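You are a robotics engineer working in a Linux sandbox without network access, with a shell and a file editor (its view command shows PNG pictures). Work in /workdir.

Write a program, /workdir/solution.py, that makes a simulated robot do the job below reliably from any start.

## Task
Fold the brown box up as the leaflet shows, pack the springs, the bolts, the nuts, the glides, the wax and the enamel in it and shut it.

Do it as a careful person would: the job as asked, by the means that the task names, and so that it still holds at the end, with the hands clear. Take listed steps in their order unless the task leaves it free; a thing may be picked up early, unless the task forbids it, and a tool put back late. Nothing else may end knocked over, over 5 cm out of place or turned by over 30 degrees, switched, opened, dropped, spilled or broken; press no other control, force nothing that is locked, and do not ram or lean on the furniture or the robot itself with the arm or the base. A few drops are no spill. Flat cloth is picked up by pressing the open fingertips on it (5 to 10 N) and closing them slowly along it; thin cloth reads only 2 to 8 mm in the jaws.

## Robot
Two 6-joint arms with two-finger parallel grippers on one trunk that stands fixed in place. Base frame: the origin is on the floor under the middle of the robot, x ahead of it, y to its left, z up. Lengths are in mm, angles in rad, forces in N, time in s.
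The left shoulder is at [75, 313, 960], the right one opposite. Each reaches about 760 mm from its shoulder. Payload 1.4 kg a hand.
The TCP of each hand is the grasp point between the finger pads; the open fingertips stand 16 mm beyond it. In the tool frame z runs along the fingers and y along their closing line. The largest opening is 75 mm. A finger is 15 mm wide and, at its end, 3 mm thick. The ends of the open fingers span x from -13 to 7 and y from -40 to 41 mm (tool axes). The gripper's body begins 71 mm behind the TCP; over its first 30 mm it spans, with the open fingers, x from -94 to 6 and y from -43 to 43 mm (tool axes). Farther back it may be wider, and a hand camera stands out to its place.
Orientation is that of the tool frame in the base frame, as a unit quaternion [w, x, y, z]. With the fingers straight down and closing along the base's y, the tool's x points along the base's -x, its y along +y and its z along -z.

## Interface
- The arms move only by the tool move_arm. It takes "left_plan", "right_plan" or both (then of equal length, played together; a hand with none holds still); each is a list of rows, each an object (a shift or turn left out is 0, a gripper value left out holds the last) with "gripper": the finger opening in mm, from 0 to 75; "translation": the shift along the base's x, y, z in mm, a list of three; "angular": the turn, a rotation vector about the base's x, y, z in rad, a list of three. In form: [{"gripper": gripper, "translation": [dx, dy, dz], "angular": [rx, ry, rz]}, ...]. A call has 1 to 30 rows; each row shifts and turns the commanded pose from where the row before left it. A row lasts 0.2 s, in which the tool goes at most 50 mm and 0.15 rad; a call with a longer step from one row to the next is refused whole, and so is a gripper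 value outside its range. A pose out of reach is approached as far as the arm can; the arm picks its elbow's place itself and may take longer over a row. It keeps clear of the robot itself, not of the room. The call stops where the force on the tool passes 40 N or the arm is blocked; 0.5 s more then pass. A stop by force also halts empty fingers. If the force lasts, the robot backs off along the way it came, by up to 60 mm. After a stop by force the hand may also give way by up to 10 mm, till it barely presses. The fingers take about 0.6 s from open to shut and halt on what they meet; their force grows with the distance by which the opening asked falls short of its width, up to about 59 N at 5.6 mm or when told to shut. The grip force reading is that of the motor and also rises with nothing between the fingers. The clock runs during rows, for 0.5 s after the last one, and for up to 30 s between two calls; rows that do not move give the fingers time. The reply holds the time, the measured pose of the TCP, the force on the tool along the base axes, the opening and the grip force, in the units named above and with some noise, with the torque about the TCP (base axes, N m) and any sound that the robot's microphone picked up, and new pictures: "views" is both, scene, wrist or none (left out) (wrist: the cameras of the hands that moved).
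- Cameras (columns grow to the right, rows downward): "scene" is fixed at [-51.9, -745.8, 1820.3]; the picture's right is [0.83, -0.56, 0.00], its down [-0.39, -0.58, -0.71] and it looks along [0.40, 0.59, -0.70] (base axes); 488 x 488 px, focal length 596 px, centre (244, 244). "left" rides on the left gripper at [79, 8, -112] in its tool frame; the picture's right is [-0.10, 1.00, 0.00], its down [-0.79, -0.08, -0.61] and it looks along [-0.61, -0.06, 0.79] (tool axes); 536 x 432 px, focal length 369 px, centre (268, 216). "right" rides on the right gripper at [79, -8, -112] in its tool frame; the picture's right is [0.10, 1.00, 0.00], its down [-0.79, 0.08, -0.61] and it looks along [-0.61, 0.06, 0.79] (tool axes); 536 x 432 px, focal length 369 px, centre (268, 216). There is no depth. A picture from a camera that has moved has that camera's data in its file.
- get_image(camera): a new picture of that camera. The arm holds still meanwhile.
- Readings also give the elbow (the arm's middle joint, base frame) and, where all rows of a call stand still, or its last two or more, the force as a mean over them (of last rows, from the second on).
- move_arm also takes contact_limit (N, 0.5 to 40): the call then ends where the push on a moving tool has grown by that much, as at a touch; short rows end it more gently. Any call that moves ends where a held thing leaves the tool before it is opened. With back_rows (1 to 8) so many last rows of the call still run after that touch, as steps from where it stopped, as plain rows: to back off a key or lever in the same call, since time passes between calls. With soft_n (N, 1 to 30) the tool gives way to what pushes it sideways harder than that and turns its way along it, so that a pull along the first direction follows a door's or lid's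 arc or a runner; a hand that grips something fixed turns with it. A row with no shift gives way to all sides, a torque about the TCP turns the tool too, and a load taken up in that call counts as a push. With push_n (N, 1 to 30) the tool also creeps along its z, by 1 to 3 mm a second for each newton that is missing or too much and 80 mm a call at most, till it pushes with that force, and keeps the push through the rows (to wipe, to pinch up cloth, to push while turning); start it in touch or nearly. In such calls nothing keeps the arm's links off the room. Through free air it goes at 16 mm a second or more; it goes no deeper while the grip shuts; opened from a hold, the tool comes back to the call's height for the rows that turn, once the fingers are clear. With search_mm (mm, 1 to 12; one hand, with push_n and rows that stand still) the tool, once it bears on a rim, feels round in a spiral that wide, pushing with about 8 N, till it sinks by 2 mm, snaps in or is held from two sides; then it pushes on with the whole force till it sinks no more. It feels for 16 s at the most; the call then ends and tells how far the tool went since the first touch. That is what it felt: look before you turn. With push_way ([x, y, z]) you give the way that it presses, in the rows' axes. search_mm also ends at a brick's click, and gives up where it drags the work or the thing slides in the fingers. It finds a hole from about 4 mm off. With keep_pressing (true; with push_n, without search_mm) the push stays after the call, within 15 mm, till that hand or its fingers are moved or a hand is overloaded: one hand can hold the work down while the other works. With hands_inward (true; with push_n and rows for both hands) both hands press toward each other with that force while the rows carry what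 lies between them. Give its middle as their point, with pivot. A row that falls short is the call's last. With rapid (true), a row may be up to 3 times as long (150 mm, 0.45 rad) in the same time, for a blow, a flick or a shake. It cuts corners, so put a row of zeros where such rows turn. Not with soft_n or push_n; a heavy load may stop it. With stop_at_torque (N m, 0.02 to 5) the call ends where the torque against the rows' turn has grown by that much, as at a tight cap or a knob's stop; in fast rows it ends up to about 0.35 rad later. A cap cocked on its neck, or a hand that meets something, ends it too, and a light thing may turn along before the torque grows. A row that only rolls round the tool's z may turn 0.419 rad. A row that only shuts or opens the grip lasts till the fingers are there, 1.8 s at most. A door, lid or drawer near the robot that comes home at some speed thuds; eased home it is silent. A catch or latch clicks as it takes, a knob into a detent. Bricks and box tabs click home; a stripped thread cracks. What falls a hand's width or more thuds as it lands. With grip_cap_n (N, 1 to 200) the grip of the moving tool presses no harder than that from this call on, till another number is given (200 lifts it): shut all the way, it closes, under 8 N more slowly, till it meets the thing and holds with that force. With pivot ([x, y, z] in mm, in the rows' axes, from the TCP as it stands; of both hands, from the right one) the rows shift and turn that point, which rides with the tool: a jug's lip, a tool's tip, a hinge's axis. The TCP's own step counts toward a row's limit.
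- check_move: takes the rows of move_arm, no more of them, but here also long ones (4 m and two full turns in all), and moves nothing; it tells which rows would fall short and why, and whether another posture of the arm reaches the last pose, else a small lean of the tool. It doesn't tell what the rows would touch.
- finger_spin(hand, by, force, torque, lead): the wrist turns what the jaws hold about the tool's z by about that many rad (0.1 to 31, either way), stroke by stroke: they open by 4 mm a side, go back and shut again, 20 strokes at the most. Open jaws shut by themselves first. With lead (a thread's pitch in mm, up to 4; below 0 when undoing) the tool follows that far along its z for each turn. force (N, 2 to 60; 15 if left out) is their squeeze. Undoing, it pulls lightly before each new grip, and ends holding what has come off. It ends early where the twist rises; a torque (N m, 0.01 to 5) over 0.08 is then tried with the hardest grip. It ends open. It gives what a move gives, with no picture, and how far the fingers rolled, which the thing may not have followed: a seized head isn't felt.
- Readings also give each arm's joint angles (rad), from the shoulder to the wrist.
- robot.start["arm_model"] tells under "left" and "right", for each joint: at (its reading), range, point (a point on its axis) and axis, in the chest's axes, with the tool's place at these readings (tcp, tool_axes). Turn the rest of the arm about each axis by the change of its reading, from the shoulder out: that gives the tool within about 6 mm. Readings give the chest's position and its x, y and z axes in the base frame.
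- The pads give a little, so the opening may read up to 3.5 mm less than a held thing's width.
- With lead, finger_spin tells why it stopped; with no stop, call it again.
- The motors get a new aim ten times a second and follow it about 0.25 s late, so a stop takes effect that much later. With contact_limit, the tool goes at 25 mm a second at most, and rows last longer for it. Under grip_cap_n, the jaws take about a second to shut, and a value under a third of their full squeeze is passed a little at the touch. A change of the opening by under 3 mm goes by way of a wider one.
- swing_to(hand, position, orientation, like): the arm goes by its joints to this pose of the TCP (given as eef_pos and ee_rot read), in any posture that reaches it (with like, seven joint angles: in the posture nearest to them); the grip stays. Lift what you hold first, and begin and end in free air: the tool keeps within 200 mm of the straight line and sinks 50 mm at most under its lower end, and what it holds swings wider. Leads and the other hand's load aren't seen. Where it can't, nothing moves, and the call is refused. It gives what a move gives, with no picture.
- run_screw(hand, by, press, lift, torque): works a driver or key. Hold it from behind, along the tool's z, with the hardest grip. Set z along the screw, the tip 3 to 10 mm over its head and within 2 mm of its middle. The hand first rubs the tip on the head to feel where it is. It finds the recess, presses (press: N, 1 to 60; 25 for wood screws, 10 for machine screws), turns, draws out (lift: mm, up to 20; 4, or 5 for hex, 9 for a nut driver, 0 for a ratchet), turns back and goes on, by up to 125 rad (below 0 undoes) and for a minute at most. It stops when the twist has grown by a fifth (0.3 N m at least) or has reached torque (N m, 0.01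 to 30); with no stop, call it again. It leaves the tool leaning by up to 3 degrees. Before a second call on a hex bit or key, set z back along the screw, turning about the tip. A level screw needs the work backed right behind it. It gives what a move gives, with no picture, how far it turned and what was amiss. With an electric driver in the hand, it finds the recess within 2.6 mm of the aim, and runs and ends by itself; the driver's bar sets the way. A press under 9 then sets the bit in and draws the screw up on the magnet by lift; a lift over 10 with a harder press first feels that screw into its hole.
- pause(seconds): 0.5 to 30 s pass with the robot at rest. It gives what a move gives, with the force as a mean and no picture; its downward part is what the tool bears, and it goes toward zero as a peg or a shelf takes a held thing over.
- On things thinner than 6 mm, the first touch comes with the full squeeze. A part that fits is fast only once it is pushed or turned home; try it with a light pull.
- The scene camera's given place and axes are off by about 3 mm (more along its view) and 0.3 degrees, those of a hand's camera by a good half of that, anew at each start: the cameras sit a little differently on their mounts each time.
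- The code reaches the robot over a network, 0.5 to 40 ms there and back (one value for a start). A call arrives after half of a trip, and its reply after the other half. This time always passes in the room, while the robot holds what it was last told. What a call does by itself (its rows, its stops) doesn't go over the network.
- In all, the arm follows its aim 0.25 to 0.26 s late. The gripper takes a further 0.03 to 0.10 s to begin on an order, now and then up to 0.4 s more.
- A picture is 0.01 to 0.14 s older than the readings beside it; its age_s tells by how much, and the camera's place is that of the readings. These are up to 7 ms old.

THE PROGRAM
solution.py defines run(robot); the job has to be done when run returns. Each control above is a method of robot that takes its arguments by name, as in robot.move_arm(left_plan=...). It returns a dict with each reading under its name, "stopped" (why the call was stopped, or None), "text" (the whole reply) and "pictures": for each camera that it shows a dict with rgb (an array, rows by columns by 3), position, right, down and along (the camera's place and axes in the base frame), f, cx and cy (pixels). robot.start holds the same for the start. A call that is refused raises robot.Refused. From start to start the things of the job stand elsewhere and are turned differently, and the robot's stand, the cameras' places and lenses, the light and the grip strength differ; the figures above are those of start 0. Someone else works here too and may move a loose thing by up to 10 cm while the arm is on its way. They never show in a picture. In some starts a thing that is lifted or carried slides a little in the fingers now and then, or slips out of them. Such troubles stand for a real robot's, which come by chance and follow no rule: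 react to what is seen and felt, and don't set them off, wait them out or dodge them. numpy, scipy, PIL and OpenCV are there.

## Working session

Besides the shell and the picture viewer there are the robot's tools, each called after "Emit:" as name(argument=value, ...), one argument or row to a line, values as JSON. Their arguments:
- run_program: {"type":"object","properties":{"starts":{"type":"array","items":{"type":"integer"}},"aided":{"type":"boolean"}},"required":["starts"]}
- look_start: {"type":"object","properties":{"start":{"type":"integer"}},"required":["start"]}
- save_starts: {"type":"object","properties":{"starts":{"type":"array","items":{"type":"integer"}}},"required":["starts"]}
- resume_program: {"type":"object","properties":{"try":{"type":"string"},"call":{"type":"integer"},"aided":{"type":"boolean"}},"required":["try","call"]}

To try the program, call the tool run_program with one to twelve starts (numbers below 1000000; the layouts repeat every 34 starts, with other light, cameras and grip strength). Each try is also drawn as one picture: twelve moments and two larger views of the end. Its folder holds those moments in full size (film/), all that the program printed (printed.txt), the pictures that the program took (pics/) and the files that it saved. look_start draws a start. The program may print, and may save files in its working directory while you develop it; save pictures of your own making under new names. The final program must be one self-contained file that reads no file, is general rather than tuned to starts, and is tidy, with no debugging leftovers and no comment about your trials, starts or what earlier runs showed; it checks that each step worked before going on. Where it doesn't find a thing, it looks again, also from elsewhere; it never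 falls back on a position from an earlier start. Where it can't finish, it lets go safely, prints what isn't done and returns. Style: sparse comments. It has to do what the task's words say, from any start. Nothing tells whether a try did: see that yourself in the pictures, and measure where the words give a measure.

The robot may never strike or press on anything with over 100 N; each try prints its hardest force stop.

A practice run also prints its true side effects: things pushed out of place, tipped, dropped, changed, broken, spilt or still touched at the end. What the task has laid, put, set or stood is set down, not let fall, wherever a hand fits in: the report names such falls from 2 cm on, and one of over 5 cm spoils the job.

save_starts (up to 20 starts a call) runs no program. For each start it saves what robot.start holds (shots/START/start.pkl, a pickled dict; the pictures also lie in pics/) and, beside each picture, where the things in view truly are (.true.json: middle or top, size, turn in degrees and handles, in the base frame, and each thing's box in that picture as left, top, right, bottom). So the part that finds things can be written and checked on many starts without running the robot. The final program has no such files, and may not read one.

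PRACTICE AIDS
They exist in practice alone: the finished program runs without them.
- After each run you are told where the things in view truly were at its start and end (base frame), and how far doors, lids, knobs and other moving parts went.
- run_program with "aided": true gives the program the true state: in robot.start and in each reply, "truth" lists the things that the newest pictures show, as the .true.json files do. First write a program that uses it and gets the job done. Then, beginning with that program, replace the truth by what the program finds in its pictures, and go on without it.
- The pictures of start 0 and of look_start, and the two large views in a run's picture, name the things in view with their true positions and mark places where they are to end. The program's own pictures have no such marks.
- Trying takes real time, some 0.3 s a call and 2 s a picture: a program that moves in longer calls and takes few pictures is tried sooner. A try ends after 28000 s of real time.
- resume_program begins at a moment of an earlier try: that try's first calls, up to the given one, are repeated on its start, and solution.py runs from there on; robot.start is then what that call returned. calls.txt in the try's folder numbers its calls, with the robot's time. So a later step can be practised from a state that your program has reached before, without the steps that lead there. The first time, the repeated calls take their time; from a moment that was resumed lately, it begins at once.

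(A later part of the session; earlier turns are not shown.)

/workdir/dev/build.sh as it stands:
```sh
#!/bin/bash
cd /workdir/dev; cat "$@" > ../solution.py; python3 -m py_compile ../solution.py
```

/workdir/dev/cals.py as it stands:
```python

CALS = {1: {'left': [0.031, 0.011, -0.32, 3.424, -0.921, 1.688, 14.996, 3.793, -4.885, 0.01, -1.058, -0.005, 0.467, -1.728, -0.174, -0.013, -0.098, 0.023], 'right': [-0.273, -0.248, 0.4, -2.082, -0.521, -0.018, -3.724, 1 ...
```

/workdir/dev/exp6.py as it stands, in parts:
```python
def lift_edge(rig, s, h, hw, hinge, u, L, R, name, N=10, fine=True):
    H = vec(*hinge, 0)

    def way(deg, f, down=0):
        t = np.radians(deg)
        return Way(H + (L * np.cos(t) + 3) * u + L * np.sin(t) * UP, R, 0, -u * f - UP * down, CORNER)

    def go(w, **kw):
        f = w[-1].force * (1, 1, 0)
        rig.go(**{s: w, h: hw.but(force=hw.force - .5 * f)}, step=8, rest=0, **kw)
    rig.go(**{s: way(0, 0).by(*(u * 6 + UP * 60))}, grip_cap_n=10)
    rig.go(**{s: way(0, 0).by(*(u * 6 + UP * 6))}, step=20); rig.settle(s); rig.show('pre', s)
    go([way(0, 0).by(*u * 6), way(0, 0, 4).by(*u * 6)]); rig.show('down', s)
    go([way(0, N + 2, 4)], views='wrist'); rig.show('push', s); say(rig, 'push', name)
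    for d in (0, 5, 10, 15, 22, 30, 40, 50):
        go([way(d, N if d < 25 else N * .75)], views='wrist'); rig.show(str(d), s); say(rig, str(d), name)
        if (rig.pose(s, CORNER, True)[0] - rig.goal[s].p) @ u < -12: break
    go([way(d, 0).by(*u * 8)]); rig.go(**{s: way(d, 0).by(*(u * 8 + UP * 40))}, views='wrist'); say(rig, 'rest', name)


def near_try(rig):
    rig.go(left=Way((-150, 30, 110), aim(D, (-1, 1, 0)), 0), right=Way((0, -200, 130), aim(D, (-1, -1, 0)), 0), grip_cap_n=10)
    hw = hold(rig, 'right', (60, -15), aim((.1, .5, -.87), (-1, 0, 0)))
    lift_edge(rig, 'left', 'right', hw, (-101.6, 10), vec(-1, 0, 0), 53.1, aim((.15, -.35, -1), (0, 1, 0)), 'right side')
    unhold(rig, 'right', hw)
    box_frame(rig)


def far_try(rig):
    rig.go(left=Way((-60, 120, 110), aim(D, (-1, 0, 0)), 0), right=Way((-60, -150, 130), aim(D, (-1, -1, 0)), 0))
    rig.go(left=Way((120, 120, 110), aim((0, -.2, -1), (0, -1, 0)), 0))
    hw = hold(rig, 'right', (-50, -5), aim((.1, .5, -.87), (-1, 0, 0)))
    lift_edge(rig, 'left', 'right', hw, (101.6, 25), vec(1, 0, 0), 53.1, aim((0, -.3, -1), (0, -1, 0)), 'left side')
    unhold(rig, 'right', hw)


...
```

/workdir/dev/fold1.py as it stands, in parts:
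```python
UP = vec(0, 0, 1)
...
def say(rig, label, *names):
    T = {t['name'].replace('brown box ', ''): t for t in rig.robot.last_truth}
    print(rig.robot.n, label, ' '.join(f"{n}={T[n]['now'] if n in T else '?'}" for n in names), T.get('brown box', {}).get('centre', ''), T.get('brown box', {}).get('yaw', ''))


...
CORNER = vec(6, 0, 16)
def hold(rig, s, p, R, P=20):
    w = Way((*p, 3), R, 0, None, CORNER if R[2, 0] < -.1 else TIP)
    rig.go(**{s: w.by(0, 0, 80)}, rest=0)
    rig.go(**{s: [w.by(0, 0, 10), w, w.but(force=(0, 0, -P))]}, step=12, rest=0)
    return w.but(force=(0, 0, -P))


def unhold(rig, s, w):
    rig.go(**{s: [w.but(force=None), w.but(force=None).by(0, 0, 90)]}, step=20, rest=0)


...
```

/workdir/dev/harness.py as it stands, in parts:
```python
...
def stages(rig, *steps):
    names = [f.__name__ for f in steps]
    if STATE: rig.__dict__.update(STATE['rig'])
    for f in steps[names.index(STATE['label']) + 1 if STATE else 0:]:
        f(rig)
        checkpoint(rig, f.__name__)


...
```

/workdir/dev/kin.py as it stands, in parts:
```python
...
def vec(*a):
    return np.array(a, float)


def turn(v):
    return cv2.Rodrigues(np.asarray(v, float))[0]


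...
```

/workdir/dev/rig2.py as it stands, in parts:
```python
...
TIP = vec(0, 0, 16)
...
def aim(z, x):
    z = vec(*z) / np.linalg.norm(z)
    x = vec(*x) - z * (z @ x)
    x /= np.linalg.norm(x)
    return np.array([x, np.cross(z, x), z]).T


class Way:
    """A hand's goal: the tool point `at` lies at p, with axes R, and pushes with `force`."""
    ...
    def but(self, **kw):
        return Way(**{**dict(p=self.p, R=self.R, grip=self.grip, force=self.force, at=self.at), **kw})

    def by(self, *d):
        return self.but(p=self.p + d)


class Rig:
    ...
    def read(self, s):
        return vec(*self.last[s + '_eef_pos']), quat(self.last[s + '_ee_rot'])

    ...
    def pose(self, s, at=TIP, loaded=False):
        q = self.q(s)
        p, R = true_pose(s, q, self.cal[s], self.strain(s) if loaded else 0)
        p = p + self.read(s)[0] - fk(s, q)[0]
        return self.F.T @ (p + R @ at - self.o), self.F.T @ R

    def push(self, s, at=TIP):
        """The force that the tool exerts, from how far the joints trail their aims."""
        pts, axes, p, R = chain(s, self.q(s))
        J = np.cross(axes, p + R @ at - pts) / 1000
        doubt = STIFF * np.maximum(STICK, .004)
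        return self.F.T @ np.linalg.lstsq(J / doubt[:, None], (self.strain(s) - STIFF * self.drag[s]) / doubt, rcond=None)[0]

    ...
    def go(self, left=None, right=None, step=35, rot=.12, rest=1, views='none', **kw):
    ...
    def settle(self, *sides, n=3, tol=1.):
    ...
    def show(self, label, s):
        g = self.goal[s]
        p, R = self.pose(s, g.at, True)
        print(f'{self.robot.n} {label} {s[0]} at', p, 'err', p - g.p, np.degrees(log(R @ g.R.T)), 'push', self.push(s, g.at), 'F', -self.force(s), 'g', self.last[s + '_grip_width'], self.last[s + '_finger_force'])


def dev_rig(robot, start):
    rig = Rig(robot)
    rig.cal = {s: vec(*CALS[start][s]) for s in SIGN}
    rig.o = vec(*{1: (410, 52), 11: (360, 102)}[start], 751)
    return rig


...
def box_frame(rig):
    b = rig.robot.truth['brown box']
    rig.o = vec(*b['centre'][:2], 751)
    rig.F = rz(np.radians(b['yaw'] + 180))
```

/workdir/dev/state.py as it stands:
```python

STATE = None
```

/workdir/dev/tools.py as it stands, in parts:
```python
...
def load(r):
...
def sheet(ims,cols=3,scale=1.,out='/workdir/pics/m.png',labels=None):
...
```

Emit:
run_program(
  starts=[1],
  aided=true,
)

```text
start 1: the program ran to its end; ended at 57 s after 31 calls; force stops 0; side effects: none; picture: runs/019_start1/film.png
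truly, at the start (base frame, mm): brown box middle [410.0, 52.0, 752.0], turned -180.0 degrees; springs middle [481.0, 409.0, 758.0], turned 53.0 degrees; brown box inside top [410.0, 50.0, 754.0], turned -180.0 degrees; bolts middle [496.0, 303.0, 761.0], turned -168.0 degrees; nuts middle [306.0, 376.0, 760.0], turned -105.0 degrees; glides middle [439.0, -501.0, 750.0], turned 39.0 degrees; wax middle [327.0, -497.0, 749.0], turned 58.0 degrees; enamel middle [229.0, -350.0, 756.0], turned 42.0 degrees; brown box right side middle [282.0, 52.0, 752.0], turned to 0.0 degrees (shut 90.0, open 0.0); brown box right front ear middle [282.0, 174.0, 752.0], turned to -0.0 degrees (shut 90.0, open 0.0); brown box right back ear middle [282.0, -71.0, 752.0], turned to 0.0 degrees (shut 90.0, open 0.0); brown box front wall middle [410.0, 175.0, 752.0], turned to -0.0 degrees (shut 90.0, open 0.0); brown box lid flap middle [410.0, -303.0, 752.0], turned to 0.0 degrees (shut 90.0, open 0.0); brown box wall top middle [410.0, 205.0, 752.0], turned to 0.0 degrees (shut 90.0, open 0.0); brown box inner wall middle [410.0, 234.0, 752.0], turned to 0.0 degrees (shut 90.0, open 0.0); packing board middle [410.0, -30.0, 745.0], turned -90.0 degrees
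truly, at the end (base frame, mm): brown box middle [409.0, 56.0, 752.0], turned -179.0 degrees; springs middle [481.0, 409.0, 758.0], turned 53.0 degrees; brown box inside top [409.0, 54.0, 754.0], turned -179.0 degrees; bolts middle [496.0, 303.0, 761.0], turned -168.0 degrees; nuts middle [306.0, 376.0, 760.0], turned -105.0 degrees; glides middle [439.0, -501.0, 750.0], turned 39.0 degrees; wax middle [327.0, -497.0, 749.0], turned 58.0 degrees; brown box left side middle [537.0, 58.0, 754.0], turned to 2.6 degrees (shut 90.0, open 0.0); brown box left front ear middle [535.0, 180.0, 754.0], turned to -0.0 degrees (shut 90.0, open 0.0); brown box right side middle [281.0, 55.0, 753.0], turned to 0.1 degrees (shut 90.0, open 0.0); packing board middle [410.0, -30.0, 745.0], turned -90.0 degrees; brown box back wall middle [411.0, -67.0, 752.0], turned to 0.0 degrees (shut 90.0, open 0.0); brown box right back ear middle [283.0, -68.0, 753.0], turned to 0.1 degrees (shut 90.0, open 0.0); box leaflet middle [739.0, 38.0, 873.0], turned -94.0 degrees; brown box left back ear middle [538.0, -65.0, 754.0], turned to 0.1 degrees (shut 90.0, open 0.0); brown box front wall middle [407.0, 179.0, 753.0], turned to 0.0 degrees (shut 90.0, open 0.0)
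truly, parts that move: brown box right side turns from 90 (shut) to 0 (open) degrees: 0 at the start, 0 to 0.1 on the way, 0.1 at the end; brown box right front ear turns from 90 (shut) to 0 (open) degrees: -0 at the start, -0 to -0 on the way, 0 at the end; brown box right back ear turns from 90 (shut) to 0 (open) degrees: 0 at the start, 0 to 0.1 on the way, 0.1 at the end; brown box front wall turns from 90 (shut) to 0 (open) degrees: -0 at the start, -0 to -0 on the way, 0 at the end; brown box lid flap turns from 90 (shut) to 0 (open) degrees: 0 at the start, 0 to 0 on the way, 0 at the end; brown box wall top turns from 90 (shut) to 0 (open) degrees: 0 at the start, 0 to 0 on the way, -0 at the end; brown box inner wall turns from 90 (shut) to 0 (open) degrees: 0 at the start, 0 to 0 on the way, -0 at the end; brown box lid turns from 90 (shut) to 0 (open) degrees: 0 at the start, -0.1 to 0 on the way, -0.1 at the end
  6.8] err [ 0.6 -0.6  0.8] [ 0.  -0.1  0. ] push [ 0.7 -0.6 -2.8] F [ 1.  -2.2 -0.7] g 0.0 0.0
7 down l at [-164.1   10.5    0.7] err [-0.4  0.5  0.7] [0.3 0.1 0.2] push [ 0.8 -0.8 -6.6] F [ 0.5 -1.9 -7.2] g 0.0 0.1
8 push l at [-154.    16.8    0.4] err [3.7 6.8 0.4] [ 1.5 -0.3  0.6] push [11.7 -1.5 -4.9] F [16.2 -2.5 -6.2] g 0.0 0.0
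8 push right side=-0.0 [410.0, 53.0, 752.0] -180.0
9 0 l at [-154.5   17.4   -0.1] err [ 3.2  7.4 -0.1] [ 1.5 -0.5  0.7] push [ 9.6 -1.5 -0.5] F [13.2 -2.9 -4. ] g 0.0 0.1
9 0 right side=-0.0 [410.0, 53.0, 752.0] -180.0
10 5 l at [-113.9   -1.1   20.6] err [ 43.6 -11.1  16. ] [ -1.6 -10.6   0.6] push [ 1.  -0.4 -0.4] F [ 0.7 -0.2  2.4] g 0.0 0.1
10 5 right side=0.1 [410.0, 53.0, 752.0] -180.0
12 rest right side=0.1 [410.0, 53.0, 752.0] -180.0
== checkpoint near_try 13
19 pre l at [166.5  25.1   8.2] err [2.8 0.1 2.2] [ 0.  -0.4 -0. ] push [ 0.2 -0.7 -0.9] F [ 0.2 -0.4 -2.3] g 0.0 0.0
20 down l at [168.5  21.1   8.5] err [ 4.8 -3.9  8.5] [-1.  -0.6 -0.1] push [ 0.9 -1.2 -7.3] F [ -0.4  -0.  -10.2] g 0.0 0.1
21 push l at [157.3  19.1   5. ] err [-0.4 -5.9  5. ] [-1.5 -0.5 -0.8] push [-11.9   1.2  -5. ] F [-15.7  -2.   -6.7] g 0.0 0.0
21 push left side=-0.0 [410.0, 54.0, 752.0] 180.0
22 0 l at [158.5  20.2   6.3] err [ 0.8 -4.8  6.3] [-1.1 -0.6 -0.7] push [-9.7  0.  -2.4] F [-8.3 -2.1 -0.7] g 0.0 0.0
22 0 left side=0.0 [410.0, 54.0, 752.0] 180.0
23 5 l at [159.1  20.    9.1] err [ 1.6 -5.   4.5] [-1.1 -0.6 -0.6] push [-9.7  0.4 -1.7] F [-6.8 -1.  -0.1] g 0.0 0.0
23 5 left side=2.9 [410.0, 54.0, 752.0] 180.0
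24 10 l at [158.5  20.2  11.5] err [ 1.6 -4.8  2.3] [-1.1 -0.7 -0.6] push [-10.3   1.5   0.1] F [-6.8 -2.1 -0.1] g 0.0 0.0
24 10 left side=5.2 [410.0, 54.0, 752.0] -180.0
25 15 l at [160.3  20.1  16. ] err [ 4.4 -4.9  2.3] [-1.  -1.2 -0.7] push [-10.2   1.5   0.7] F [-16.3   0.7   2.1] g 0.0 0.0
25 15 left side=7.6 [410.0, 55.0, 752.0] -180.0
26 22 l at [160.   20.3  21.3] err [ 6.2 -4.7  1.4] [-0.9 -1.4 -0.7] push [-10.3   1.5   0.9] F [-16.3   0.9   3.6] g 0.0 0.0
26 22 left side=12.2 [410.0, 55.0, 752.0] -180.0
27 30 l at [153.9  24.4  22.9] err [ 3.3 -0.6 -3.6] [-0.  -0.9 -0.6] push [-8.4  1.5  2.3] F [-14.2   0.1   4.4] g 0.0 0.0
27 30 left side=17.4 [409.0, 56.0, 752.0] -179.0
28 40 l at [107.9  25.9  29. ] err [-37.4   0.9  -5.2] [ 0.7  8.3 -1.9] push [-0.7  0.3  1.3] F [-6.5  0.6  1.8] g 0.0 0.1
28 40 left side=2.6 [409.0, 56.0, 752.0] -179.0
30 rest left side=2.6 [409.0, 56.0, 752.0] -179.0
== checkpoint far_try 31
```

```bash
cd /workdir/dev; cat > exp7.py <<'EOF'


def run(robot):
    rig = dev_rig(robot, 1)
    rig.go(left=Way((-20, 60, 110), aim(D, (-1, 1, 0)), 0), right=Way((0, -300, 130), aim(D, (-1, 0, 0)), 0), grip_cap_n=10)
    R0 = aim(D, (0, 1, 0))
    R1 = aim(D, (-1, 0, 0))
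    for name, Rb, axis, angs in (('y', R0, vec(0, 1, 0), (-35, -25, -15, -7, 0, 7, 15, 25, 35)), ('x', R1, vec(1, 0, 0), (0, 10, 20, 30, 40))):
        for a in angs:
            R = Rb @ turn(axis * np.radians(a))
            w = Way((-20, 60, 3), R, 0)
            rig.go(left=w.by(0, 0, 22), rest=0); rig.settle('left')
            rig.go(left=w.by(0, 0, -8), step=3, rest=0, contact_limit=5)
            rig.go(left=w.but(p=rig.pose('left')[0], force=(0, 0, -4)), rest=1)
            p, Rt = rig.pose('left', loaded=True)
            print(name, a, 'up in tool', np.round(Rt[2], 3).tolist(), 'h', round(p[2] - 3, 1), 'push', rig.push('left'))
            rig.go(left=w.by(0, 0, 22), rest=0)
EOF
./build.sh kin.py cals.py state.py rig2.py exp7.py harness.py; sed -i 's/^def run(robot):\n    rig = dev/&/' ../solution.py; sed -i '0,/^def run(robot):/s//D = (0, 0, -1)\ndef run(robot):/' ../solution.py; python3 -m py_compile ../solution.py
```

```text
(no output)
```

Emit:
run_program(
  starts=[1],
  aided=true,
)

```text
start 1: the program ran to its end; ended at 107 s after 93 calls; force stops 0; side effects: none; picture: runs/020_start1/film.png
truly, at the start (base frame, mm): brown box middle [410.0, 52.0, 752.0], turned -180.0 degrees; springs middle [481.0, 409.0, 758.0], turned 53.0 degrees; brown box inside top [410.0, 50.0, 754.0], turned -180.0 degrees; bolts middle [496.0, 303.0, 761.0], turned -168.0 degrees; nuts middle [306.0, 376.0, 760.0], turned -105.0 degrees; glides middle [439.0, -501.0, 750.0], turned 39.0 degrees; wax middle [327.0, -497.0, 749.0], turned 58.0 degrees; enamel middle [229.0, -350.0, 756.0], turned 42.0 degrees; brown box right side middle [282.0, 52.0, 752.0], turned to 0.0 degrees (shut 90.0, open 0.0); brown box right front ear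 middle [282.0, 174.0, 752.0], turned to -0.0 degrees (shut 90.0, open 0.0); brown box right back ear middle [282.0, -71.0, 752.0], turned to 0.0 degrees (shut 90.0, open 0.0); brown box front wall middle [410.0, 175.0, 752.0], turned to -0.0 degrees (shut 90.0, open 0.0); brown box lid flap middle [410.0, -303.0, 752.0], turned to 0.0 degrees (shut 90.0, open 0.0); brown box wall top middle [410.0, 205.0, 752.0], turned to 0.0 degrees (shut 90.0, open 0.0); brown box inner wall middle [410.0, 234.0, 752.0], turned to 0.0 degrees (shut 90.0, open 0.0); packing board middle [410.0, -30.0, 745.0], turned -90.0 degrees
truly, at the end (base frame, mm): brown box middle [410.0, 52.0, 752.0], turned -180.0 degrees; springs middle [481.0, 409.0, 758.0], turned 53.0 degrees; brown box inside top [410.0, 50.0, 754.0], turned -180.0 degrees; bolts middle [496.0, 303.0, 761.0], turned -168.0 degrees; nuts middle [306.0, 376.0, 760.0], turned -105.0 degrees; enamel middle [229.0, -350.0, 756.0], turned 42.0 degrees; brown box front wall middle [409.0, 175.0, 753.0], turned to 0.0 degrees (shut 90.0, open 0.0); brown box wall top middle [409.0, 205.0, 753.0], turned to -0.0 degrees (shut 90.0, open 0.0); brown box inner wall middle [409.0, 234.0, 753.0], turned to -0.0 degrees (shut 90.0, open 0.0); brown box right front ear middle [281.0, 174.0, 753.0], turned to 0.0 degrees (shut 90.0, open 0.0); brown box right side middle [281.0, 52.0, 753.0], turned to 0.0 degrees (shut 90.0, open 0.0); brown box lid middle [410.0, -189.0, 752.0], turned to 0.0 degrees (shut 90.0, open 0.0); brown box lid flap middle [410.0, -303.0, 752.0], turned to 0.0 degrees (shut 90.0, open 0.0); brown box left front ear middle [537.0, 175.0, 752.0], turned to 0.0 degrees (shut 90.0, open 0.0); packing board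 middle [410.0, -30.0, 745.0], turned -90.0 degrees; brown box left side middle [538.0, 52.0, 752.0], turned to 0.0 degrees (shut 90.0, open 0.0)
truly, parts that move: brown box right side turns from 90 (shut) to 0 (open) degrees: 0 at the start, 0 to 0 on the way, 0 at the end; brown box right front ear turns from 90 (shut) to 0 (open) degrees: -0 at the start, -0 to -0 on the way, 0 at the end; brown box right back ear turns from 90 (shut) to 0 (open) degrees: 0 at the start, 0 to 0 on the way, 0 at the end; brown box front wall turns from 90 (shut) to 0 (open) degrees: -0 at the start, -0 to -0 on the way, 0 at the end; brown box lid flap turns from 90 (shut) to 0 (open) degrees: 0 at the start, 0 to 0 on the way, 0 at the end; brown box wall top turns from 90 (shut) to 0 (open) degrees: 0 at the start, 0 to 0 on the way, -0 at the end; brown box inner wall turns from 90 (shut) to 0 (open) degrees: 0 at the start, 0 to 0 on the way, -0 at the end; brown box lid turns from 90 (shut) to 0 (open) degrees: 0 at the start, 0 to 0 on the way, 0 at the end
e, as far along as the tool got []
y -7 up in tool [-0.128, -0.001, -0.992] h 1.3 push [ 0.5  0.3 -6.3]
  STOP stopped in row 12 (left hand): the force on the tool changed by as much as was asked; the commanded pose now lies on the row's line, as far along as the tool got []
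y 0 up in tool [-0.008, -0.007, -1.0] h 0.7 push [ 0.6  0.7 -5.9]
  STOP stopped in row 11 (left hand): the force on the tool changed by as much as was asked; the commanded pose now lies on the row's line, as far along as the tool got []
y 7 up in tool [0.117, 0.008, -0.993] h 0.8 push [-0.3 -0.3 -2.5]
  STOP stopped in row 11 (left hand): the force on the tool changed by as much as was asked; the commanded pose now lies on the row's line, as far along as the tool got []
y 15 up in tool [0.236, -0.001, -0.972] h 2.2 push [ 0.8  1.8 -6.3]
  STOP stopped in row 7 (left hand): the force on the tool changed by as much as was asked; the commanded pose now lies on the row's line, as far along as the tool got []
y 25 up in tool [0.394, -0.005, -0.919] h 6.3 push [ 0.6  2.1 -4.9]
  STOP stopped in row 4 (left hand): the force on the tool changed by as much as was asked; the commanded pose now lies on the row's line, as far along as the tool got []
y 35 up in tool [0.527, -0.013, -0.85] h 14.1 push [ 0.9  1.6 -2.4]
  STOP stopped in row 11 (left hand): the force on the tool changed by as much as was asked; the commanded pose now lies on the row's line, as far along as the tool got []
x 0 up in tool [-0.006, -0.008, -1.0] h 0.6 push [-0.2  0.  -4.5]
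  STOP stopped in row 10 (left hand): the force on the tool changed by as much as was asked; the commanded pose now lies on the row's line, as far along as the tool got []
x 10 up in tool [-0.003, -0.168, -0.986] h 0.0 push [-0.3 -0.4 -4.4]
  STOP stopped in row 10 (left hand): the force on the tool changed by as much as was asked; the commanded pose now lies on the row's line, as far along as the tool got []
x 20 up in tool [-0.005, -0.347, -0.938] h 0.5 push [-0.3  0.4 -3.7]
  STOP stopped in row 10 (left hand): the force on the tool changed by as much as was asked; the commanded pose now lies on the row's line, as far along as the tool got []
x 30 up in tool [-0.005, -0.502, -0.865] h 0.8 push [-0.4  0.7 -3.2]
  STOP stopped in row 11 (left hand): the force on the tool changed by as much as was asked; the commanded pose now lies on the row's line, as far along as the tool got []
x 40 up in tool [-0.005, -0.637, -0.771] h 1.4 push [-0.2  1.6 -1.6]
```

```bash
cd /workdir/runs; cat $(ls -d 0* | tail -1)/printed.txt | grep -v STOP | cut -c1-150
```

```text
y -35 up in tool [-0.576, 0.006, -0.817] h 3.9 push [-0.1 -0.5 -5. ]
y -25 up in tool [-0.417, -0.005, -0.909] h 2.5 push [ 0.5 -0.8 -6.5]
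y -15 up in tool [-0.258, -0.009, -0.966] h 2.0 push [ 0.7 -0.4 -6.8]
y -7 up in tool [-0.128, -0.001, -0.992] h 1.3 push [ 0.5  0.3 -6.3]
y 0 up in tool [-0.008, -0.007, -1.0] h 0.7 push [ 0.6  0.7 -5.9]
y 7 up in tool [0.117, 0.008, -0.993] h 0.8 push [-0.3 -0.3 -2.5]
y 15 up in tool [0.236, -0.001, -0.972] h 2.2 push [ 0.8  1.8 -6.3]
y 25 up in tool [0.394, -0.005, -0.919] h 6.3 push [ 0.6  2.1 -4.9]
y 35 up in tool [0.527, -0.013, -0.85] h 14.1 push [ 0.9  1.6 -2.4]
x 0 up in tool [-0.006, -0.008, -1.0] h 0.6 push [-0.2  0.  -4.5]
x 10 up in tool [-0.003, -0.168, -0.986] h 0.0 push [-0.3 -0.4 -4.4]
x 20 up in tool [-0.005, -0.347, -0.938] h 0.5 push [-0.3  0.4 -3.7]
x 30 up in tool [-0.005, -0.502, -0.865] h 0.8 push [-0.4  0.7 -3.2]
x 40 up in tool [-0.005, -0.637, -0.771] h 1.4 push [-0.2  1.6 -1.6]
```

```bash
cd /workdir/dev; python3 - <<'EOF'
s=open('exp6.py').read()
s=s.replace("R, 0, -u * f - UP * down, CORNER)","R, 0, -u * f - UP * down, TIP)")
s=s.replace("go([way(0, N + 2, 4)], views='wrist'); rig.show('push', s); say(rig, 'push', name)","go([way(0, N + 1, 3)]); rig.show('push', s)")
s=s.replace("N if d < 25 else N * .75","N").replace("(0, 5, 10, 15, 22, 30, 40, 50)","(0, 6, 12, 18, 24, 32, 42, 52)")
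s=s.replace("aim((.15, -.35, -1), (0, 1, 0)), 'right side')","aim(D, (0, 1, 0)), 'right side', 5.5)").replace("aim((0, -.3, -1), (0, -1, 0)), 'left side')","aim((.05, 0, -1), (0, -1, 0)), 'left side', 5.5)")
s=s.replace("(-101.6, 10)","(-101.6, 0)").replace("(60, -15)","(60, 0)").replace("(-50, -5)","(-50, 10)").replace("(101.6, 25)","(101.6, 30)")
open('exp6.py','w').write(s)
EOF
./build.sh kin.py cals.py state.py rig2.py fold1.py exp6.py harness.py; cat > /workdir/dev/p.sh <<'EOF'
#!/bin/bash
cd /workdir/runs; d=$(ls -d ${1:-0}* | tail -1); cut -c1-${2:-170} $d/printed.txt
EOF
chmod +x p.sh
```

```text
(no output)
```

Emit:
run_program(
  starts=[1],
  aided=true,
)

```text
start 1: the program ran to its end; ended at 57 s after 35 calls; force stops 0; side effects: none; picture: runs/021_start1/film.png
truly, at the start (base frame, mm): brown box middle [410.0, 52.0, 752.0], turned -180.0 degrees; springs middle [481.0, 409.0, 758.0], turned 53.0 degrees; brown box inside top [410.0, 50.0, 754.0], turned -180.0 degrees; bolts middle [496.0, 303.0, 761.0], turned -168.0 degrees; nuts middle [306.0, 376.0, 760.0], turned -105.0 degrees; glides middle [439.0, -501.0, 750.0], turned 39.0 degrees; wax middle [327.0, -497.0, 749.0], turned 58.0 degrees; enamel middle [229.0, -350.0, 756.0], turned 42.0 degrees; brown box right side middle [282.0, 52.0, 752.0], turned to 0.0 degrees (shut 90.0, open 0.0); brown box right front ear middle [282.0, 174.0, 752.0], turned to -0.0 degrees (shut 90.0, open 0.0); brown box right back ear middle [282.0, -71.0, 752.0], turned to 0.0 degrees (shut 90.0, open 0.0); brown box front wall middle [410.0, 175.0, 752.0], turned to -0.0 degrees (shut 90.0, open 0.0); brown box lid flap middle [410.0, -303.0, 752.0], turned to 0.0 degrees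 (shut 90.0, open 0.0); brown box wall top middle [410.0, 205.0, 752.0], turned to 0.0 degrees (shut 90.0, open 0.0); brown box inner wall middle [410.0, 234.0, 752.0], turned to 0.0 degrees (shut 90.0, open 0.0); packing board middle [410.0, -30.0, 745.0], turned -90.0 degrees
truly, at the end (base frame, mm): brown box middle [410.0, 55.0, 752.0], turned -180.0 degrees; springs middle [481.0, 409.0, 758.0], turned 53.0 degrees; brown box inside top [410.0, 53.0, 754.0], turned -180.0 degrees; bolts middle [496.0, 303.0, 761.0], turned -168.0 degrees; nuts middle [306.0, 376.0, 760.0], turned -105.0 degrees; glides middle [439.0, -501.0, 750.0], turned 39.0 degrees; wax middle [327.0, -497.0, 749.0], turned 58.0 degrees; brown box left side middle [538.0, 55.0, 754.0], turned to 4.3 degrees (shut 90.0, open 0.0); brown box left front ear middle [538.0, 177.0, 754.0], turned to 0.0 degrees (shut 90.0, open 0.0); brown box right side middle [282.0, 55.0, 753.0], turned to 0.1 degrees (shut 90.0, open 0.0); packing board middle [410.0, -30.0, 745.0], turned -90.0 degrees; brown box front wall middle [410.0, 178.0, 753.0], turned to 0.0 degrees (shut 90.0, open 0.0); box leaflet middle [739.0, 38.0, 873.0], turned -94.0 degrees; brown box back wall middle [410.0, -69.0, 753.0], turned to 0.0 degrees (shut 90.0, open 0.0); brown box right front ear middle [282.0, 177.0, 753.0], turned to 0.0 degrees (shut 90.0, open 0.0); brown box left back ear middle [538.0, -68.0, 755.0], turned to 0.1 degrees (shut 90.0, open 0.0)
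truly, parts that move: brown box right side turns from 90 (shut) to 0 (open) degrees: 0 at the start, 0 to 10.1 on the way, 0.1 at the end; brown box right front ear turns from 90 (shut) to 0 (open) degrees: -0 at the start, -0 to -0 on the way, 0 at the end; brown box right back ear turns from 90 (shut) to 0 (open) degrees: 0 at the start, 0 to 0.1 on the way, 0.1 at the end; brown box front wall turns from 90 (shut) to 0 (open) degrees: -0 at the start, -0 to -0 on the way, 0 at the end; brown box lid flap turns from 90 (shut) to 0 (open) degrees: 0 at the start, 0 to 0 on the way, 0 at the end; brown box wall top turns from 90 (shut) to 0 (open) degrees: 0 at the start, 0 to 0 on the way, -0 at the end; brown box inner wall turns from 90 (shut) to 0 (open) degrees: 0 at the start, 0 to 0 on the way, -0 at the end; brown box lid turns from 90 (shut) to 0 (open) degrees: 0 at the start, 0 to 0 on the way, -0 at the end
  0.1] err [-0.9  1.5  0.1] [ 0.3  0.2 -0.2] push [ 0.1 -0.3 -2.7] F [ 1.7 -3.4 -8.4] g 0.0 0.0
8 push l at [-156.    4.   -0.] err [ 1.7  4.  -0. ] [ 0.9 -0.1  0.2] push [ 6.  -0.9 -2. ] F [ 9.1 -0.  -4.4] g 0.0 0.1
9 0 l at [-156.     3.3    0.3] err [1.7 3.3 0.3] [ 0.8 -0.1  0.2] push [ 5.2 -0.8 -0.5] F [ 9.  -3.5 -0.5] g 0.0 0.1
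9 0 right side=0.4 [410.0, 53.0, 752.0] -180.0
10 6 l at [-155.6    3.1    4.4] err [ 1.8  3.1 -1.1] [ 0.9 -0.   0.2] push [ 5.1 -0.9  1.1] F [7.2 0.4 4.1] g 0.0 0.1
10 6 right side=4.5 [410.0, 53.0, 752.0] -180.0
11 12 l at [-154.8    3.1   10. ] err [ 1.7  3.1 -1.1] [ 0.9 -0.1  0.2] push [ 5.1 -0.9  1. ] F [ 6.9 -0.1  5.2] g 0.0 0.0
11 12 right side=10.1 [410.0, 53.0, 752.0] -180.0
12 18 l at [-135.    -6.1   18.6] err [20.1 -6.1  2.2] [-0.3 -4.1 -0.8] push [ 2.3 -0.3 -3.2] F [0.1 1.2 1.1] g 0.0 0.0
12 18 right side=0.0 [410.0, 53.0, 752.0] -180.0
14 rest right side=0.0 [410.0, 53.0, 752.0] -180.0
== checkpoint near_try 15
  REACH left [163.7  30.   60. ] [ 19.9  69.5  30.9  74.   92.  108.7] -0.0
24 pre l at [163.4  30.2   5.9] err [-0.3  0.2 -0.1] [-0.2 -0.2  0. ] push [-1.1  1.8  6.6] F [-7.6  2.6  0.9] g 0.0 0.1
25 down l at [171.6  27.    6.4] err [ 7.9 -3.   6.4] [-0.6 -1.2  0.1] push [ 0.7 -1.  -8.1] F [ 3.7 -1.3 -5.5] g 0.0 0.0
26 push l at [162.7  25.4   5.6] err [ 5.  -4.6  5.6] [-0.9 -0.9 -0.1] push [-6.  -0.1 -6. ] F [-11.5   0.4  -4.7] g 0.0 0.0
27 0 l at [162.2  25.8   8.7] err [ 4.5 -4.2  8.7] [-0.8 -0.6 -0.1] push [-4.2 -1.3 -6.7] F [ 1.3 -3.8  0.2] g 0.0 0.1
27 0 left side=3.8 [410.0, 54.0, 752.0] 180.0
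28 6 l at [159.5  26.5   7.9] err [ 2.1 -3.5  2.3] [-0.5 -0.3 -0.2] push [-5.  -0.  -2.4] F [-4.2 -0.7  1.9] g 0.0 0.0
28 6 left side=5.0 [410.0, 54.0, 752.0] 180.0
29 12 l at [158.8  26.8  12.3] err [ 2.2 -3.2  1.3] [-0.5 -0.4 -0.1] push [-5.5  0.4 -0.4] F [-1.  -1.4  2.6] g 0.0 0.1
29 12 left side=10.0 [410.0, 54.0, 752.0] 180.0
30 18 l at [163.1  25.1  18.7] err [ 8.  -4.9  2.3] [-0.8 -1.  -0.1] push [-5.1  0.  -1.5] F [-13.7   2.5   3.3] g 0.0 0.1
30 18 left side=11.7 [410.0, 54.0, 752.0] -180.0
31 24 l at [161.1  25.2  22.2] err [ 8.  -4.8  0.6] [-0.8 -1.  -0. ] push [-5.4  0.5  0. ] F [-12.9   2.2   4.4] g 0.0 0.0
31 24 left side=16.1 [410.0, 54.0, 752.0] -180.0
32 32 l at [121.9  31.3  26.9] err [-27.7   1.3  -1.2] [ 0.5  6.7 -0.9] push [-0.  -0.7 -2.5] F [-6.6  2.9  0.8] g 0.0 0.0
32 32 left side=4.3 [410.0, 54.0, 752.0] -180.0
34 rest left side=4.3 [410.0, 54.0, 752.0] -180.0
== checkpoint far_try 35
```

```bash
/workdir/dev/p.sh | head -24
```

```text
6 pre l at [-162.8    0.5    6. ] err [ 0.9  0.5 -0. ] [ 0.3 -0.2 -0.2] push [-0.  -0.2 -0.1] F [ 1.  -2.9 -0.9] g 0.0 0.0
7 down l at [-164.6    1.5    0.1] err [-0.9  1.5  0.1] [ 0.3  0.2 -0.2] push [ 0.1 -0.3 -2.7] F [ 1.7 -3.4 -8.4] g 0.0 0.0
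8 push l at [-156.    4.   -0.] err [ 1.7  4.  -0. ] [ 0.9 -0.1  0.2] push [ 6.  -0.9 -2. ] F [ 9.1 -0.  -4.4] g 0.0 0.1
9 0 l at [-156.     3.3    0.3] err [1.7 3.3 0.3] [ 0.8 -0.1  0.2] push [ 5.2 -0.8 -0.5] F [ 9.  -3.5 -0.5] g 0.0 0.1
9 0 right side=0.4 [410.0, 53.0, 752.0] -180.0
10 6 l at [-155.6    3.1    4.4] err [ 1.8  3.1 -1.1] [ 0.9 -0.   0.2] push [ 5.1 -0.9  1.1] F [7.2 0.4 4.1] g 0.0 0.1
10 6 right side=4.5 [410.0, 53.0, 752.0] -180.0
11 12 l at [-154.8    3.1   10. ] err [ 1.7  3.1 -1.1] [ 0.9 -0.1  0.2] push [ 5.1 -0.9  1. ] F [ 6.9 -0.1  5.2] g 0.0 0.0
11 12 right side=10.1 [410.0, 53.0, 752.0] -180.0
12 18 l at [-135.    -6.1   18.6] err [20.1 -6.1  2.2] [-0.3 -4.1 -0.8] push [ 2.3 -0.3 -3.2] F [0.1 1.2 1.1] g 0.0 0.0
12 18 right side=0.0 [410.0, 53.0, 752.0] -180.0
14 rest right side=0.0 [410.0, 53.0, 752.0] -180.0
== checkpoint near_try 15
  REACH left [163.7  30.   60. ] [ 19.9  69.5  30.9  74.   92.  108.7] -0.0
24 pre l at [163.4  30.2   5.9] err [-0.3  0.2 -0.1] [-0.2 -0.2  0. ] push [-1.1  1.8  6.6] F [-7.6  2.6  0.9] g 0.0 0.1
25 down l at [171.6  27.    6.4] err [ 7.9 -3.   6.4] [-0.6 -1.2  0.1] push [ 0.7 -1.  -8.1] F [ 3.7 -1.3 -5.5] g 0.0 0.0
26 push l at [162.7  25.4   5.6] err [ 5.  -4.6  5.6] [-0.9 -0.9 -0.1] push [-6.  -0.1 -6. ] F [-11.5   0.4  -4.7] g 0.0 0.0
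27 0 l at [162.2  25.8   8.7] err [ 4.5 -4.2  8.7] [-0.8 -0.6 -0.1] push [-4.2 -1.3 -6.7] F [ 1.3 -3.8  0.2] g 0.0 0.1
27 0 left side=3.8 [410.0, 54.0, 752.0] 180.0
28 6 l at [159.5  26.5   7.9] err [ 2.1 -3.5  2.3] [-0.5 -0.3 -0.2] push [-5.  -0.  -2.4] F [-4.2 -0.7  1.9] g 0.0 0.0
28 6 left side=5.0 [410.0, 54.0, 752.0] 180.0
29 12 l at [158.8  26.8  12.3] err [ 2.2 -3.2  1.3] [-0.5 -0.4 -0.1] push [-5.5  0.4 -0.4] F [-1.  -1.4  2.6] g 0.0 0.1
29 12 left side=10.0 [410.0, 54.0, 752.0] 180.0
30 18 l at [163.1  25.1  18.7] err [ 8.  -4.9  2.3] [-0.8 -1.  -0.1] push [-5.1  0.  -1.5] F [-13.7   2.5   3.3] g 0.0 0.1
```

```bash
cd /workdir/dev; cat > exp8.py <<'EOF'


def slide(rig, spots, d, P=6):
    ws = {s: Way((*p, 3), R, 0) for s, (p, R) in spots.items()}
    rig.go(**{s: w.by(0, 0, 60) for s, w in ws.items()}, rest=0, grip_cap_n=10)
    rig.go(**{s: [w.by(0, 0, 10), w, w.but(force=(0, 0, -P))] for s, w in ws.items()}, step=12, rest=0)
    p0 = {s: rig.pose(s, loaded=True)[0] for s in ws}
    off = {s: vec(*d, 0) for s in ws}
    for k in range(4):
        rig.go(**{s: w.but(force=(0, 0, -P)).by(*off[s]) for s, w in ws.items()}, step=5, rest=0)
        for s in ws:
            got = rig.pose(s, loaded=True)[0] - p0[s]
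            print('slide', s, got, rig.push(s))
            off[s][:2] += (d - got[:2]) * .8
    here = {s: w.but(p=rig.pose(s, loaded=True)[0]) for s, w in ws.items()}
    rig.go(**{s: [w.but(force=(0, 0, -P)), w, w.by(0, 0, 60)] for s, w in here.items()}, step=12, rest=0, views='wrist')
    say(rig, 'slid', 'right side')
    box_frame(rig)


def near_slide(rig):
    slide(rig, dict(left=((0, 70), aim(D, (-1, 0, 0))), right=((0, -220), aim(D, (-1, 0, 0)))), vec(-28, 0))


def near_lift(rig):
    rig.go(left=Way((-100, 30, 110), aim(D, (-1, 1, 0)), 0), right=Way((0, -200, 130), aim(D, (-1, 0, 0)), 0), grip_cap_n=10)
    hw = hold(rig, 'right', (70, -10), aim((.1, .5, -.87), (-1, 0, 0)))
    s, h, name, L, u = 'left', 'right', 'right side', 53.1, vec(-1, 0, 0)
    H, R = vec(-101.6, 5, 0), aim((.1, 0, -1), (0, 1, 0))

    def way(deg, f):
        t = np.radians(deg)
        z = L * np.sin(t) - np.interp(deg, (0, 20, 70), (7, 10, 17))
        return Way(H + (L * np.cos(t) + 3) * u + z * UP, R, 0, -u * f)

    def go(w, **kw):
        f = w[-1].force * (1, 1, 0)
        rig.go(**{s: w, h: hw.but(force=hw.force - .5 * f)}, step=8, rest=0, **kw)
    rig.go(**{s: way(0, 0).by(*(u * 6 + UP * 60))})
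    rig.go(**{s: way(0, 0).by(*(u * 6))}, step=12); rig.settle(s); rig.show('pre', s)
    go([way(0, 8)]); rig.show('push', s)
    for d, f in ((10, 8), (20, 8), (35, 7), (50, 6), (70, 4)):
        go([way(d, f)], views='wrist'); rig.show(str(d), s); say(rig, str(d), name)
    for dwell in (0, 30, 30):
        top = Way(H + (5, 0, 36), R, 0, -u * 4)
        go([top.by(-8, 0, 0), top], views='wrist'); say(rig, 'top', name)
        if dwell: rig.last = rig.robot.pause(seconds=dwell); go([top], views='wrist'); say(rig, 'held', name); rig.show('held', s)
        go([top.by(-45, 0, -10).but(force=(0, 0, 0))], views='wrist'); say(rig, f'rest after {dwell}', name)
    rig.go(**{s: top.by(-45, 0, 40).but(force=None)})
    unhold(rig, 'right', hw)


def run(robot):
    rig = dev_rig(robot, 1)
    stages(rig, near_slide, near_lift)
EOF
./build.sh kin.py cals.py state.py rig2.py fold1.py exp8.py harness.py
```

```text
(no output)
```

Emit:
run_program(
  starts=[1],
  aided=true,
)

```text
start 1: the program ran to its end; ended at 113 s after 33 calls; force stops 0; side effects: none; picture: runs/022_start1/film.png
truly, at the start (base frame, mm): brown box middle [410.0, 52.0, 752.0], turned -180.0 degrees; springs middle [481.0, 409.0, 758.0], turned 53.0 degrees; brown box inside top [410.0, 50.0, 754.0], turned -180.0 degrees; bolts middle [496.0, 303.0, 761.0], turned -168.0 degrees; nuts middle [306.0, 376.0, 760.0], turned -105.0 degrees; glides middle [439.0, -501.0, 750.0], turned 39.0 degrees; wax middle [327.0, -497.0, 749.0], turned 58.0 degrees; enamel middle [229.0, -350.0, 756.0], turned 42.0 degrees; brown box right side middle [282.0, 52.0, 752.0], turned to 0.0 degrees (shut 90.0, open 0.0); brown box right front ear middle [282.0, 174.0, 752.0],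 turned to -0.0 degrees (shut 90.0, open 0.0); brown box right back ear middle [282.0, -71.0, 752.0], turned to 0.0 degrees (shut 90.0, open 0.0); brown box front wall middle [410.0, 175.0, 752.0], turned to -0.0 degrees (shut 90.0, open 0.0); brown box lid flap middle [410.0, -303.0, 752.0], turned to 0.0 degrees (shut 90.0, open 0.0); brown box wall top middle [410.0, 205.0, 752.0], turned to 0.0 degrees (shut 90.0, open 0.0); brown box inner wall middle [410.0, 234.0, 752.0], turned to 0.0 degrees (shut 90.0, open 0.0); packing board middle [410.0, -30.0, 745.0], turned -90.0 degrees
truly, at the end (base frame, mm): brown box middle [387.0, 56.0, 752.0], turned -180.0 degrees; springs middle [481.0, 410.0, 758.0], turned 53.0 degrees; brown box inside top [387.0, 54.0, 754.0], turned -180.0 degrees; bolts middle [496.0, 303.0, 761.0], turned -168.0 degrees; nuts middle [306.0, 376.0, 760.0], turned -105.0 degrees; glides middle [439.0, -501.0, 750.0], turned 39.0 degrees; wax middle [327.0, -497.0, 749.0], turned 58.0 degrees; brown box right side middle [259.0, 55.0, 753.0], turned to 0.0 degrees (shut 90.0, open 0.0); brown box left side middle [515.0, 56.0, 753.0], turned to 0.1 degrees (shut 90.0, open 0.0); packing board middle [410.0, -30.0, 745.0], turned -90.0 degrees; brown box right front ear middle [259.0, 178.0, 753.0], turned to 0.1 degrees (shut 90.0, open 0.0); brown box right back ear middle [259.0, -67.0, 753.0], turned to 0.9 degrees (shut 90.0, open 0.0); brown box left back ear middle [515.0, -67.0, 753.0], turned to 0.1 degrees (shut 90.0, open 0.0); brown box back wall middle [387.0, -68.0, 753.0], turned to 0.0 degrees (shut 90.0, open 0.0); brown box left front ear middle [515.0, 178.0, 753.0], turned to 0.0 degrees (shut 90.0, open 0.0); brown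 box front wall middle [387.0, 179.0, 753.0], turned to 0.0 degrees (shut 90.0, open 0.0)
truly, parts that move: brown box right side turns from 90 (shut) to 0 (open) degrees: 0 at the start, -0.2 to 0 on the way, 0 at the end; brown box right front ear turns from 90 (shut) to 0 (open) degrees: -0 at the start, -0 to 0.1 on the way, 0.1 at the end; brown box right back ear turns from 90 (shut) to 0 (open) degrees: 0 at the start, 0 to 1 on the way, 0.9 at the end; brown box front wall turns from 90 (shut) to 0 (open) degrees: -0 at the start, -0 to -0 on the way, 0 at the end; brown box lid flap turns from 90 (shut) to 0 (open) degrees: 0 at the start, 0 to 0.1 on the way, 0.1 at the end; brown box wall top turns from 90 (shut) to 0 (open) degrees: 0 at the start, 0 to 0 on the way, -0 at the end; brown box inner wall turns from 90 (shut) to 0 (open) degrees: 0 at the start, 0 to 0 on the way, -0 at the end; brown box lid turns from 90 (shut) to 0 (open) degrees: 0 at the start, 0 to 0 on the way, 0 at the end
.0, 752.0] -180.0
== checkpoint near_slide 7
  STOP None [('left hand out of reach, approached as far as the arm can', "row 4 (row 4: the arm would meet the robot's body; short by 5.0 mm and 0.0 rad)")]
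  STOP None [('left hand out of reach, approached as far as the arm can', "row 1 (row 1: the arm would meet the robot's body; short by 27.0 mm and 0.0 rad)")]
  STOP None [('left hand out of reach, approached as far as the arm can', "row 1 (row 1: the arm would meet the robot's body; short by 26.0 mm and 0.0 rad)")]
  STOP None [('left hand out of reach, approached as far as the arm can', "row 1 (row 1: the arm would meet the robot's body; short by 34.0 mm and 0.0 rad)")]
15 pre l at [-163.1    5.7   19.1] err [ 0.6  0.7 26.1] [-0.  -0.3 -0.2] push [-33.5  -9.3 185.2] F [-0.4 -0.5 -2.1] g 0.1 0.0
16 push l at [-137.6    2.8    2.7] err [20.1 -2.2  9.7] [ 0.5 -5.  -0.7] push [  6.2  -0.5 -10.9] F [ 11.3   1.2 -26.8] g 0.6 2.4
17 10 l at [-125.7    0.9    4.4] err [31.2 -4.1  3.7] [-0.3 -7.6 -1.4] push [-1.4 -0.9  5.1] F [-0.  -0.9  1.9] g 0.1 0.1
17 10 right side=0.0 [388.0, 54.0, 752.0] -180.0
18 20 l at [-119.3   -4.4   11.6] err [35.2 -9.4  3.5] [-1.4 -8.6 -1.5] push [-2.7 -0.1  6.4] F [-0.   1.9  2.4] g 0.1 0.1
18 20 right side=0.0 [388.0, 54.0, 752.0] -180.0
19 35 l at [-114.5   -2.1   21.9] err [33.6 -7.1  3.5] [-0.5 -8.4 -1.2] push [-2.5 -0.5  4.1] F [-0.3  1.2  2.6] g 0.1 0.1
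19 35 right side=0.0 [388.0, 54.0, 752.0] -180.0
20 50 l at [-111.1   -0.6   28.5] err [27.6 -5.6  2. ] [-0.8 -7.  -1.1] push [-2.2 -0.2  5.2] F [-0.1  0.2  2.7] g 0.1 0.2
20 50 right side=0.0 [388.0, 54.0, 752.0] -180.0
21 70 l at [-102.3    0.7   34.1] err [20.5 -4.3  1.2] [-0.5 -4.9 -0.7] push [-1.7 -0.4  4.2] F [ 1.8 -2.6 -0.5] g 0.1 0.2
21 70 right side=0.0 [388.0, 54.0, 752.0] -180.0
22 top right side=0.0 [388.0, 54.0, 752.0] -180.0
23 rest after 0 right side=0.0 [388.0, 54.0, 752.0] -180.0
24 top right side=0.0 [388.0, 54.0, 752.0] -180.0
26 held right side=0.0 [387.0, 55.0, 752.0] -180.0
26 held l at [-78.4  -2.2  37.1] err [18.2 -7.2  1.1] [-0.9 -3.7 -1.1] push [-0.2 -0.   2.7] F [ 0.5 -0.5 -0.3] g 0.1 0.0
27 rest after 30 right side=0.0 [387.0, 55.0, 752.0] -180.0
28 top right side=0.0 [387.0, 55.0, 752.0] -180.0
30 held right side=0.0 [387.0, 55.0, 752.0] -180.0
30 held l at [-78.7  -2.   36.6] err [17.9 -7.   0.6] [-1.  -3.8 -1.1] push [-0.4 -0.   3.3] F [ 0.7 -0.5 -0. ] g 0.1 0.1
31 rest after 30 right side=0.0 [387.0, 55.0, 752.0] -180.0
== checkpoint near_lift 33
```

```bash
/workdir/dev/p.sh | head -16
```

```text
slide left [ 3.8 -4.1  3.1] [ -3.4  -1.2 -11.2]
slide right [1.2 2.4 1.3] [ -3.2   0.3 -10.3]
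slide left [-18.8  -3.5   2.7] [ -3.9  -0.8 -10.5]
slide right [-7.5  4.2  2.4] [ -4.6   0.3 -11. ]
slide left [-27.9  -1.9   2.5] [-3.8 -0.4 -9.8]
slide right [-19.3   3.1   1.8] [-5.3 -0.1 -8.7]
slide left [-32.1  -0.1   0.9] [-3.5  0.2 -8.7]
slide right [-22.5   2.9   1.6] [-5.7 -0.5 -7.7]
7 slid right side=? [388.0, 53.0, 752.0] -180.0
== checkpoint near_slide 7
  STOP None [('left hand out of reach, approached as far as the arm can', "row 4 (row 4: the arm would meet the robot's body; short by 5.0 mm and 0.0 rad)")]
  STOP None [('left hand out of reach, approached as far as the arm can', "row 1 (row 1: the arm would meet the robot's body; short by 27.0 mm and 0.0 rad)")]
  STOP None [('left hand out of reach, approached as far as the arm can', "row 1 (row 1: the arm would meet the robot's body; short by 26.0 mm and 0.0 rad)")]
  STOP None [('left hand out of reach, approached as far as the arm can', "row 1 (row 1: the arm would meet the robot's body; short by 34.0 mm and 0.0 rad)")]
15 pre l at [-163.1    5.7   19.1] err [ 0.6  0.7 26.1] [-0.  -0.3 -0.2] push [-33.5  -9.3 185.2] F [-0.4 -0.5 -2.1] g 0.1 0.0
16 push l at [-137.6    2.8    2.7] err [20.1 -2.2  9.7] [ 0.5 -5.  -0.7] push [  6.2  -0.5 -10.9] F [ 11.3   1.2 -26.8] g 0.6 2.4
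```

```bash
cd /workdir/dev; cat > t8.py <<'EOF'
from tools import *
L=load(sys.argv[1]);want=[int(a) for a in sys.argv[2:]]
ims=[(n,o['pictures']['left']['rgb'][190:270,205:305]) for n,_,_,o in L[1:] if n in want and 'left' in o.get('pictures',{})]
sheet([np.clip((i/255.)**.6*255,0,255).astype(np.uint8) for _,i in ims],3,3.6,labels=[n for n,_ in ims])
EOF
python3 t8.py 021 9 10 11 27 29 31
```

```text
(no output)
```

View /workdir/pics/m.png

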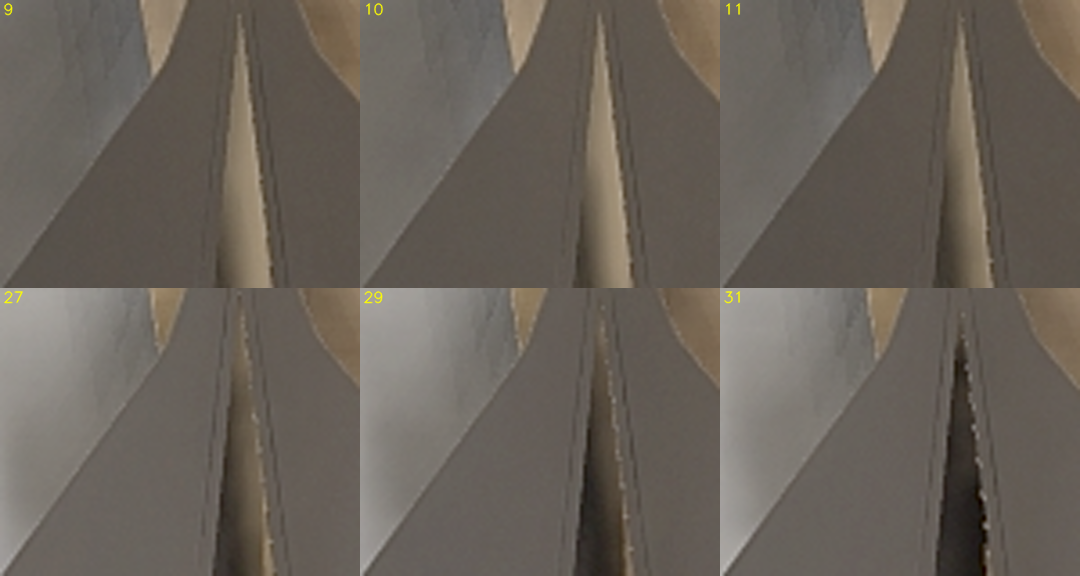

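```bash
cd /workdir/dev; sed -i 's/\[190:270,205:305\]/[150:210,235:305]/; s/,3,3.6,/,3,5,/' t8.py; python3 t8.py 021 9 10 11 27 29 31
```

```text
(no output)
```

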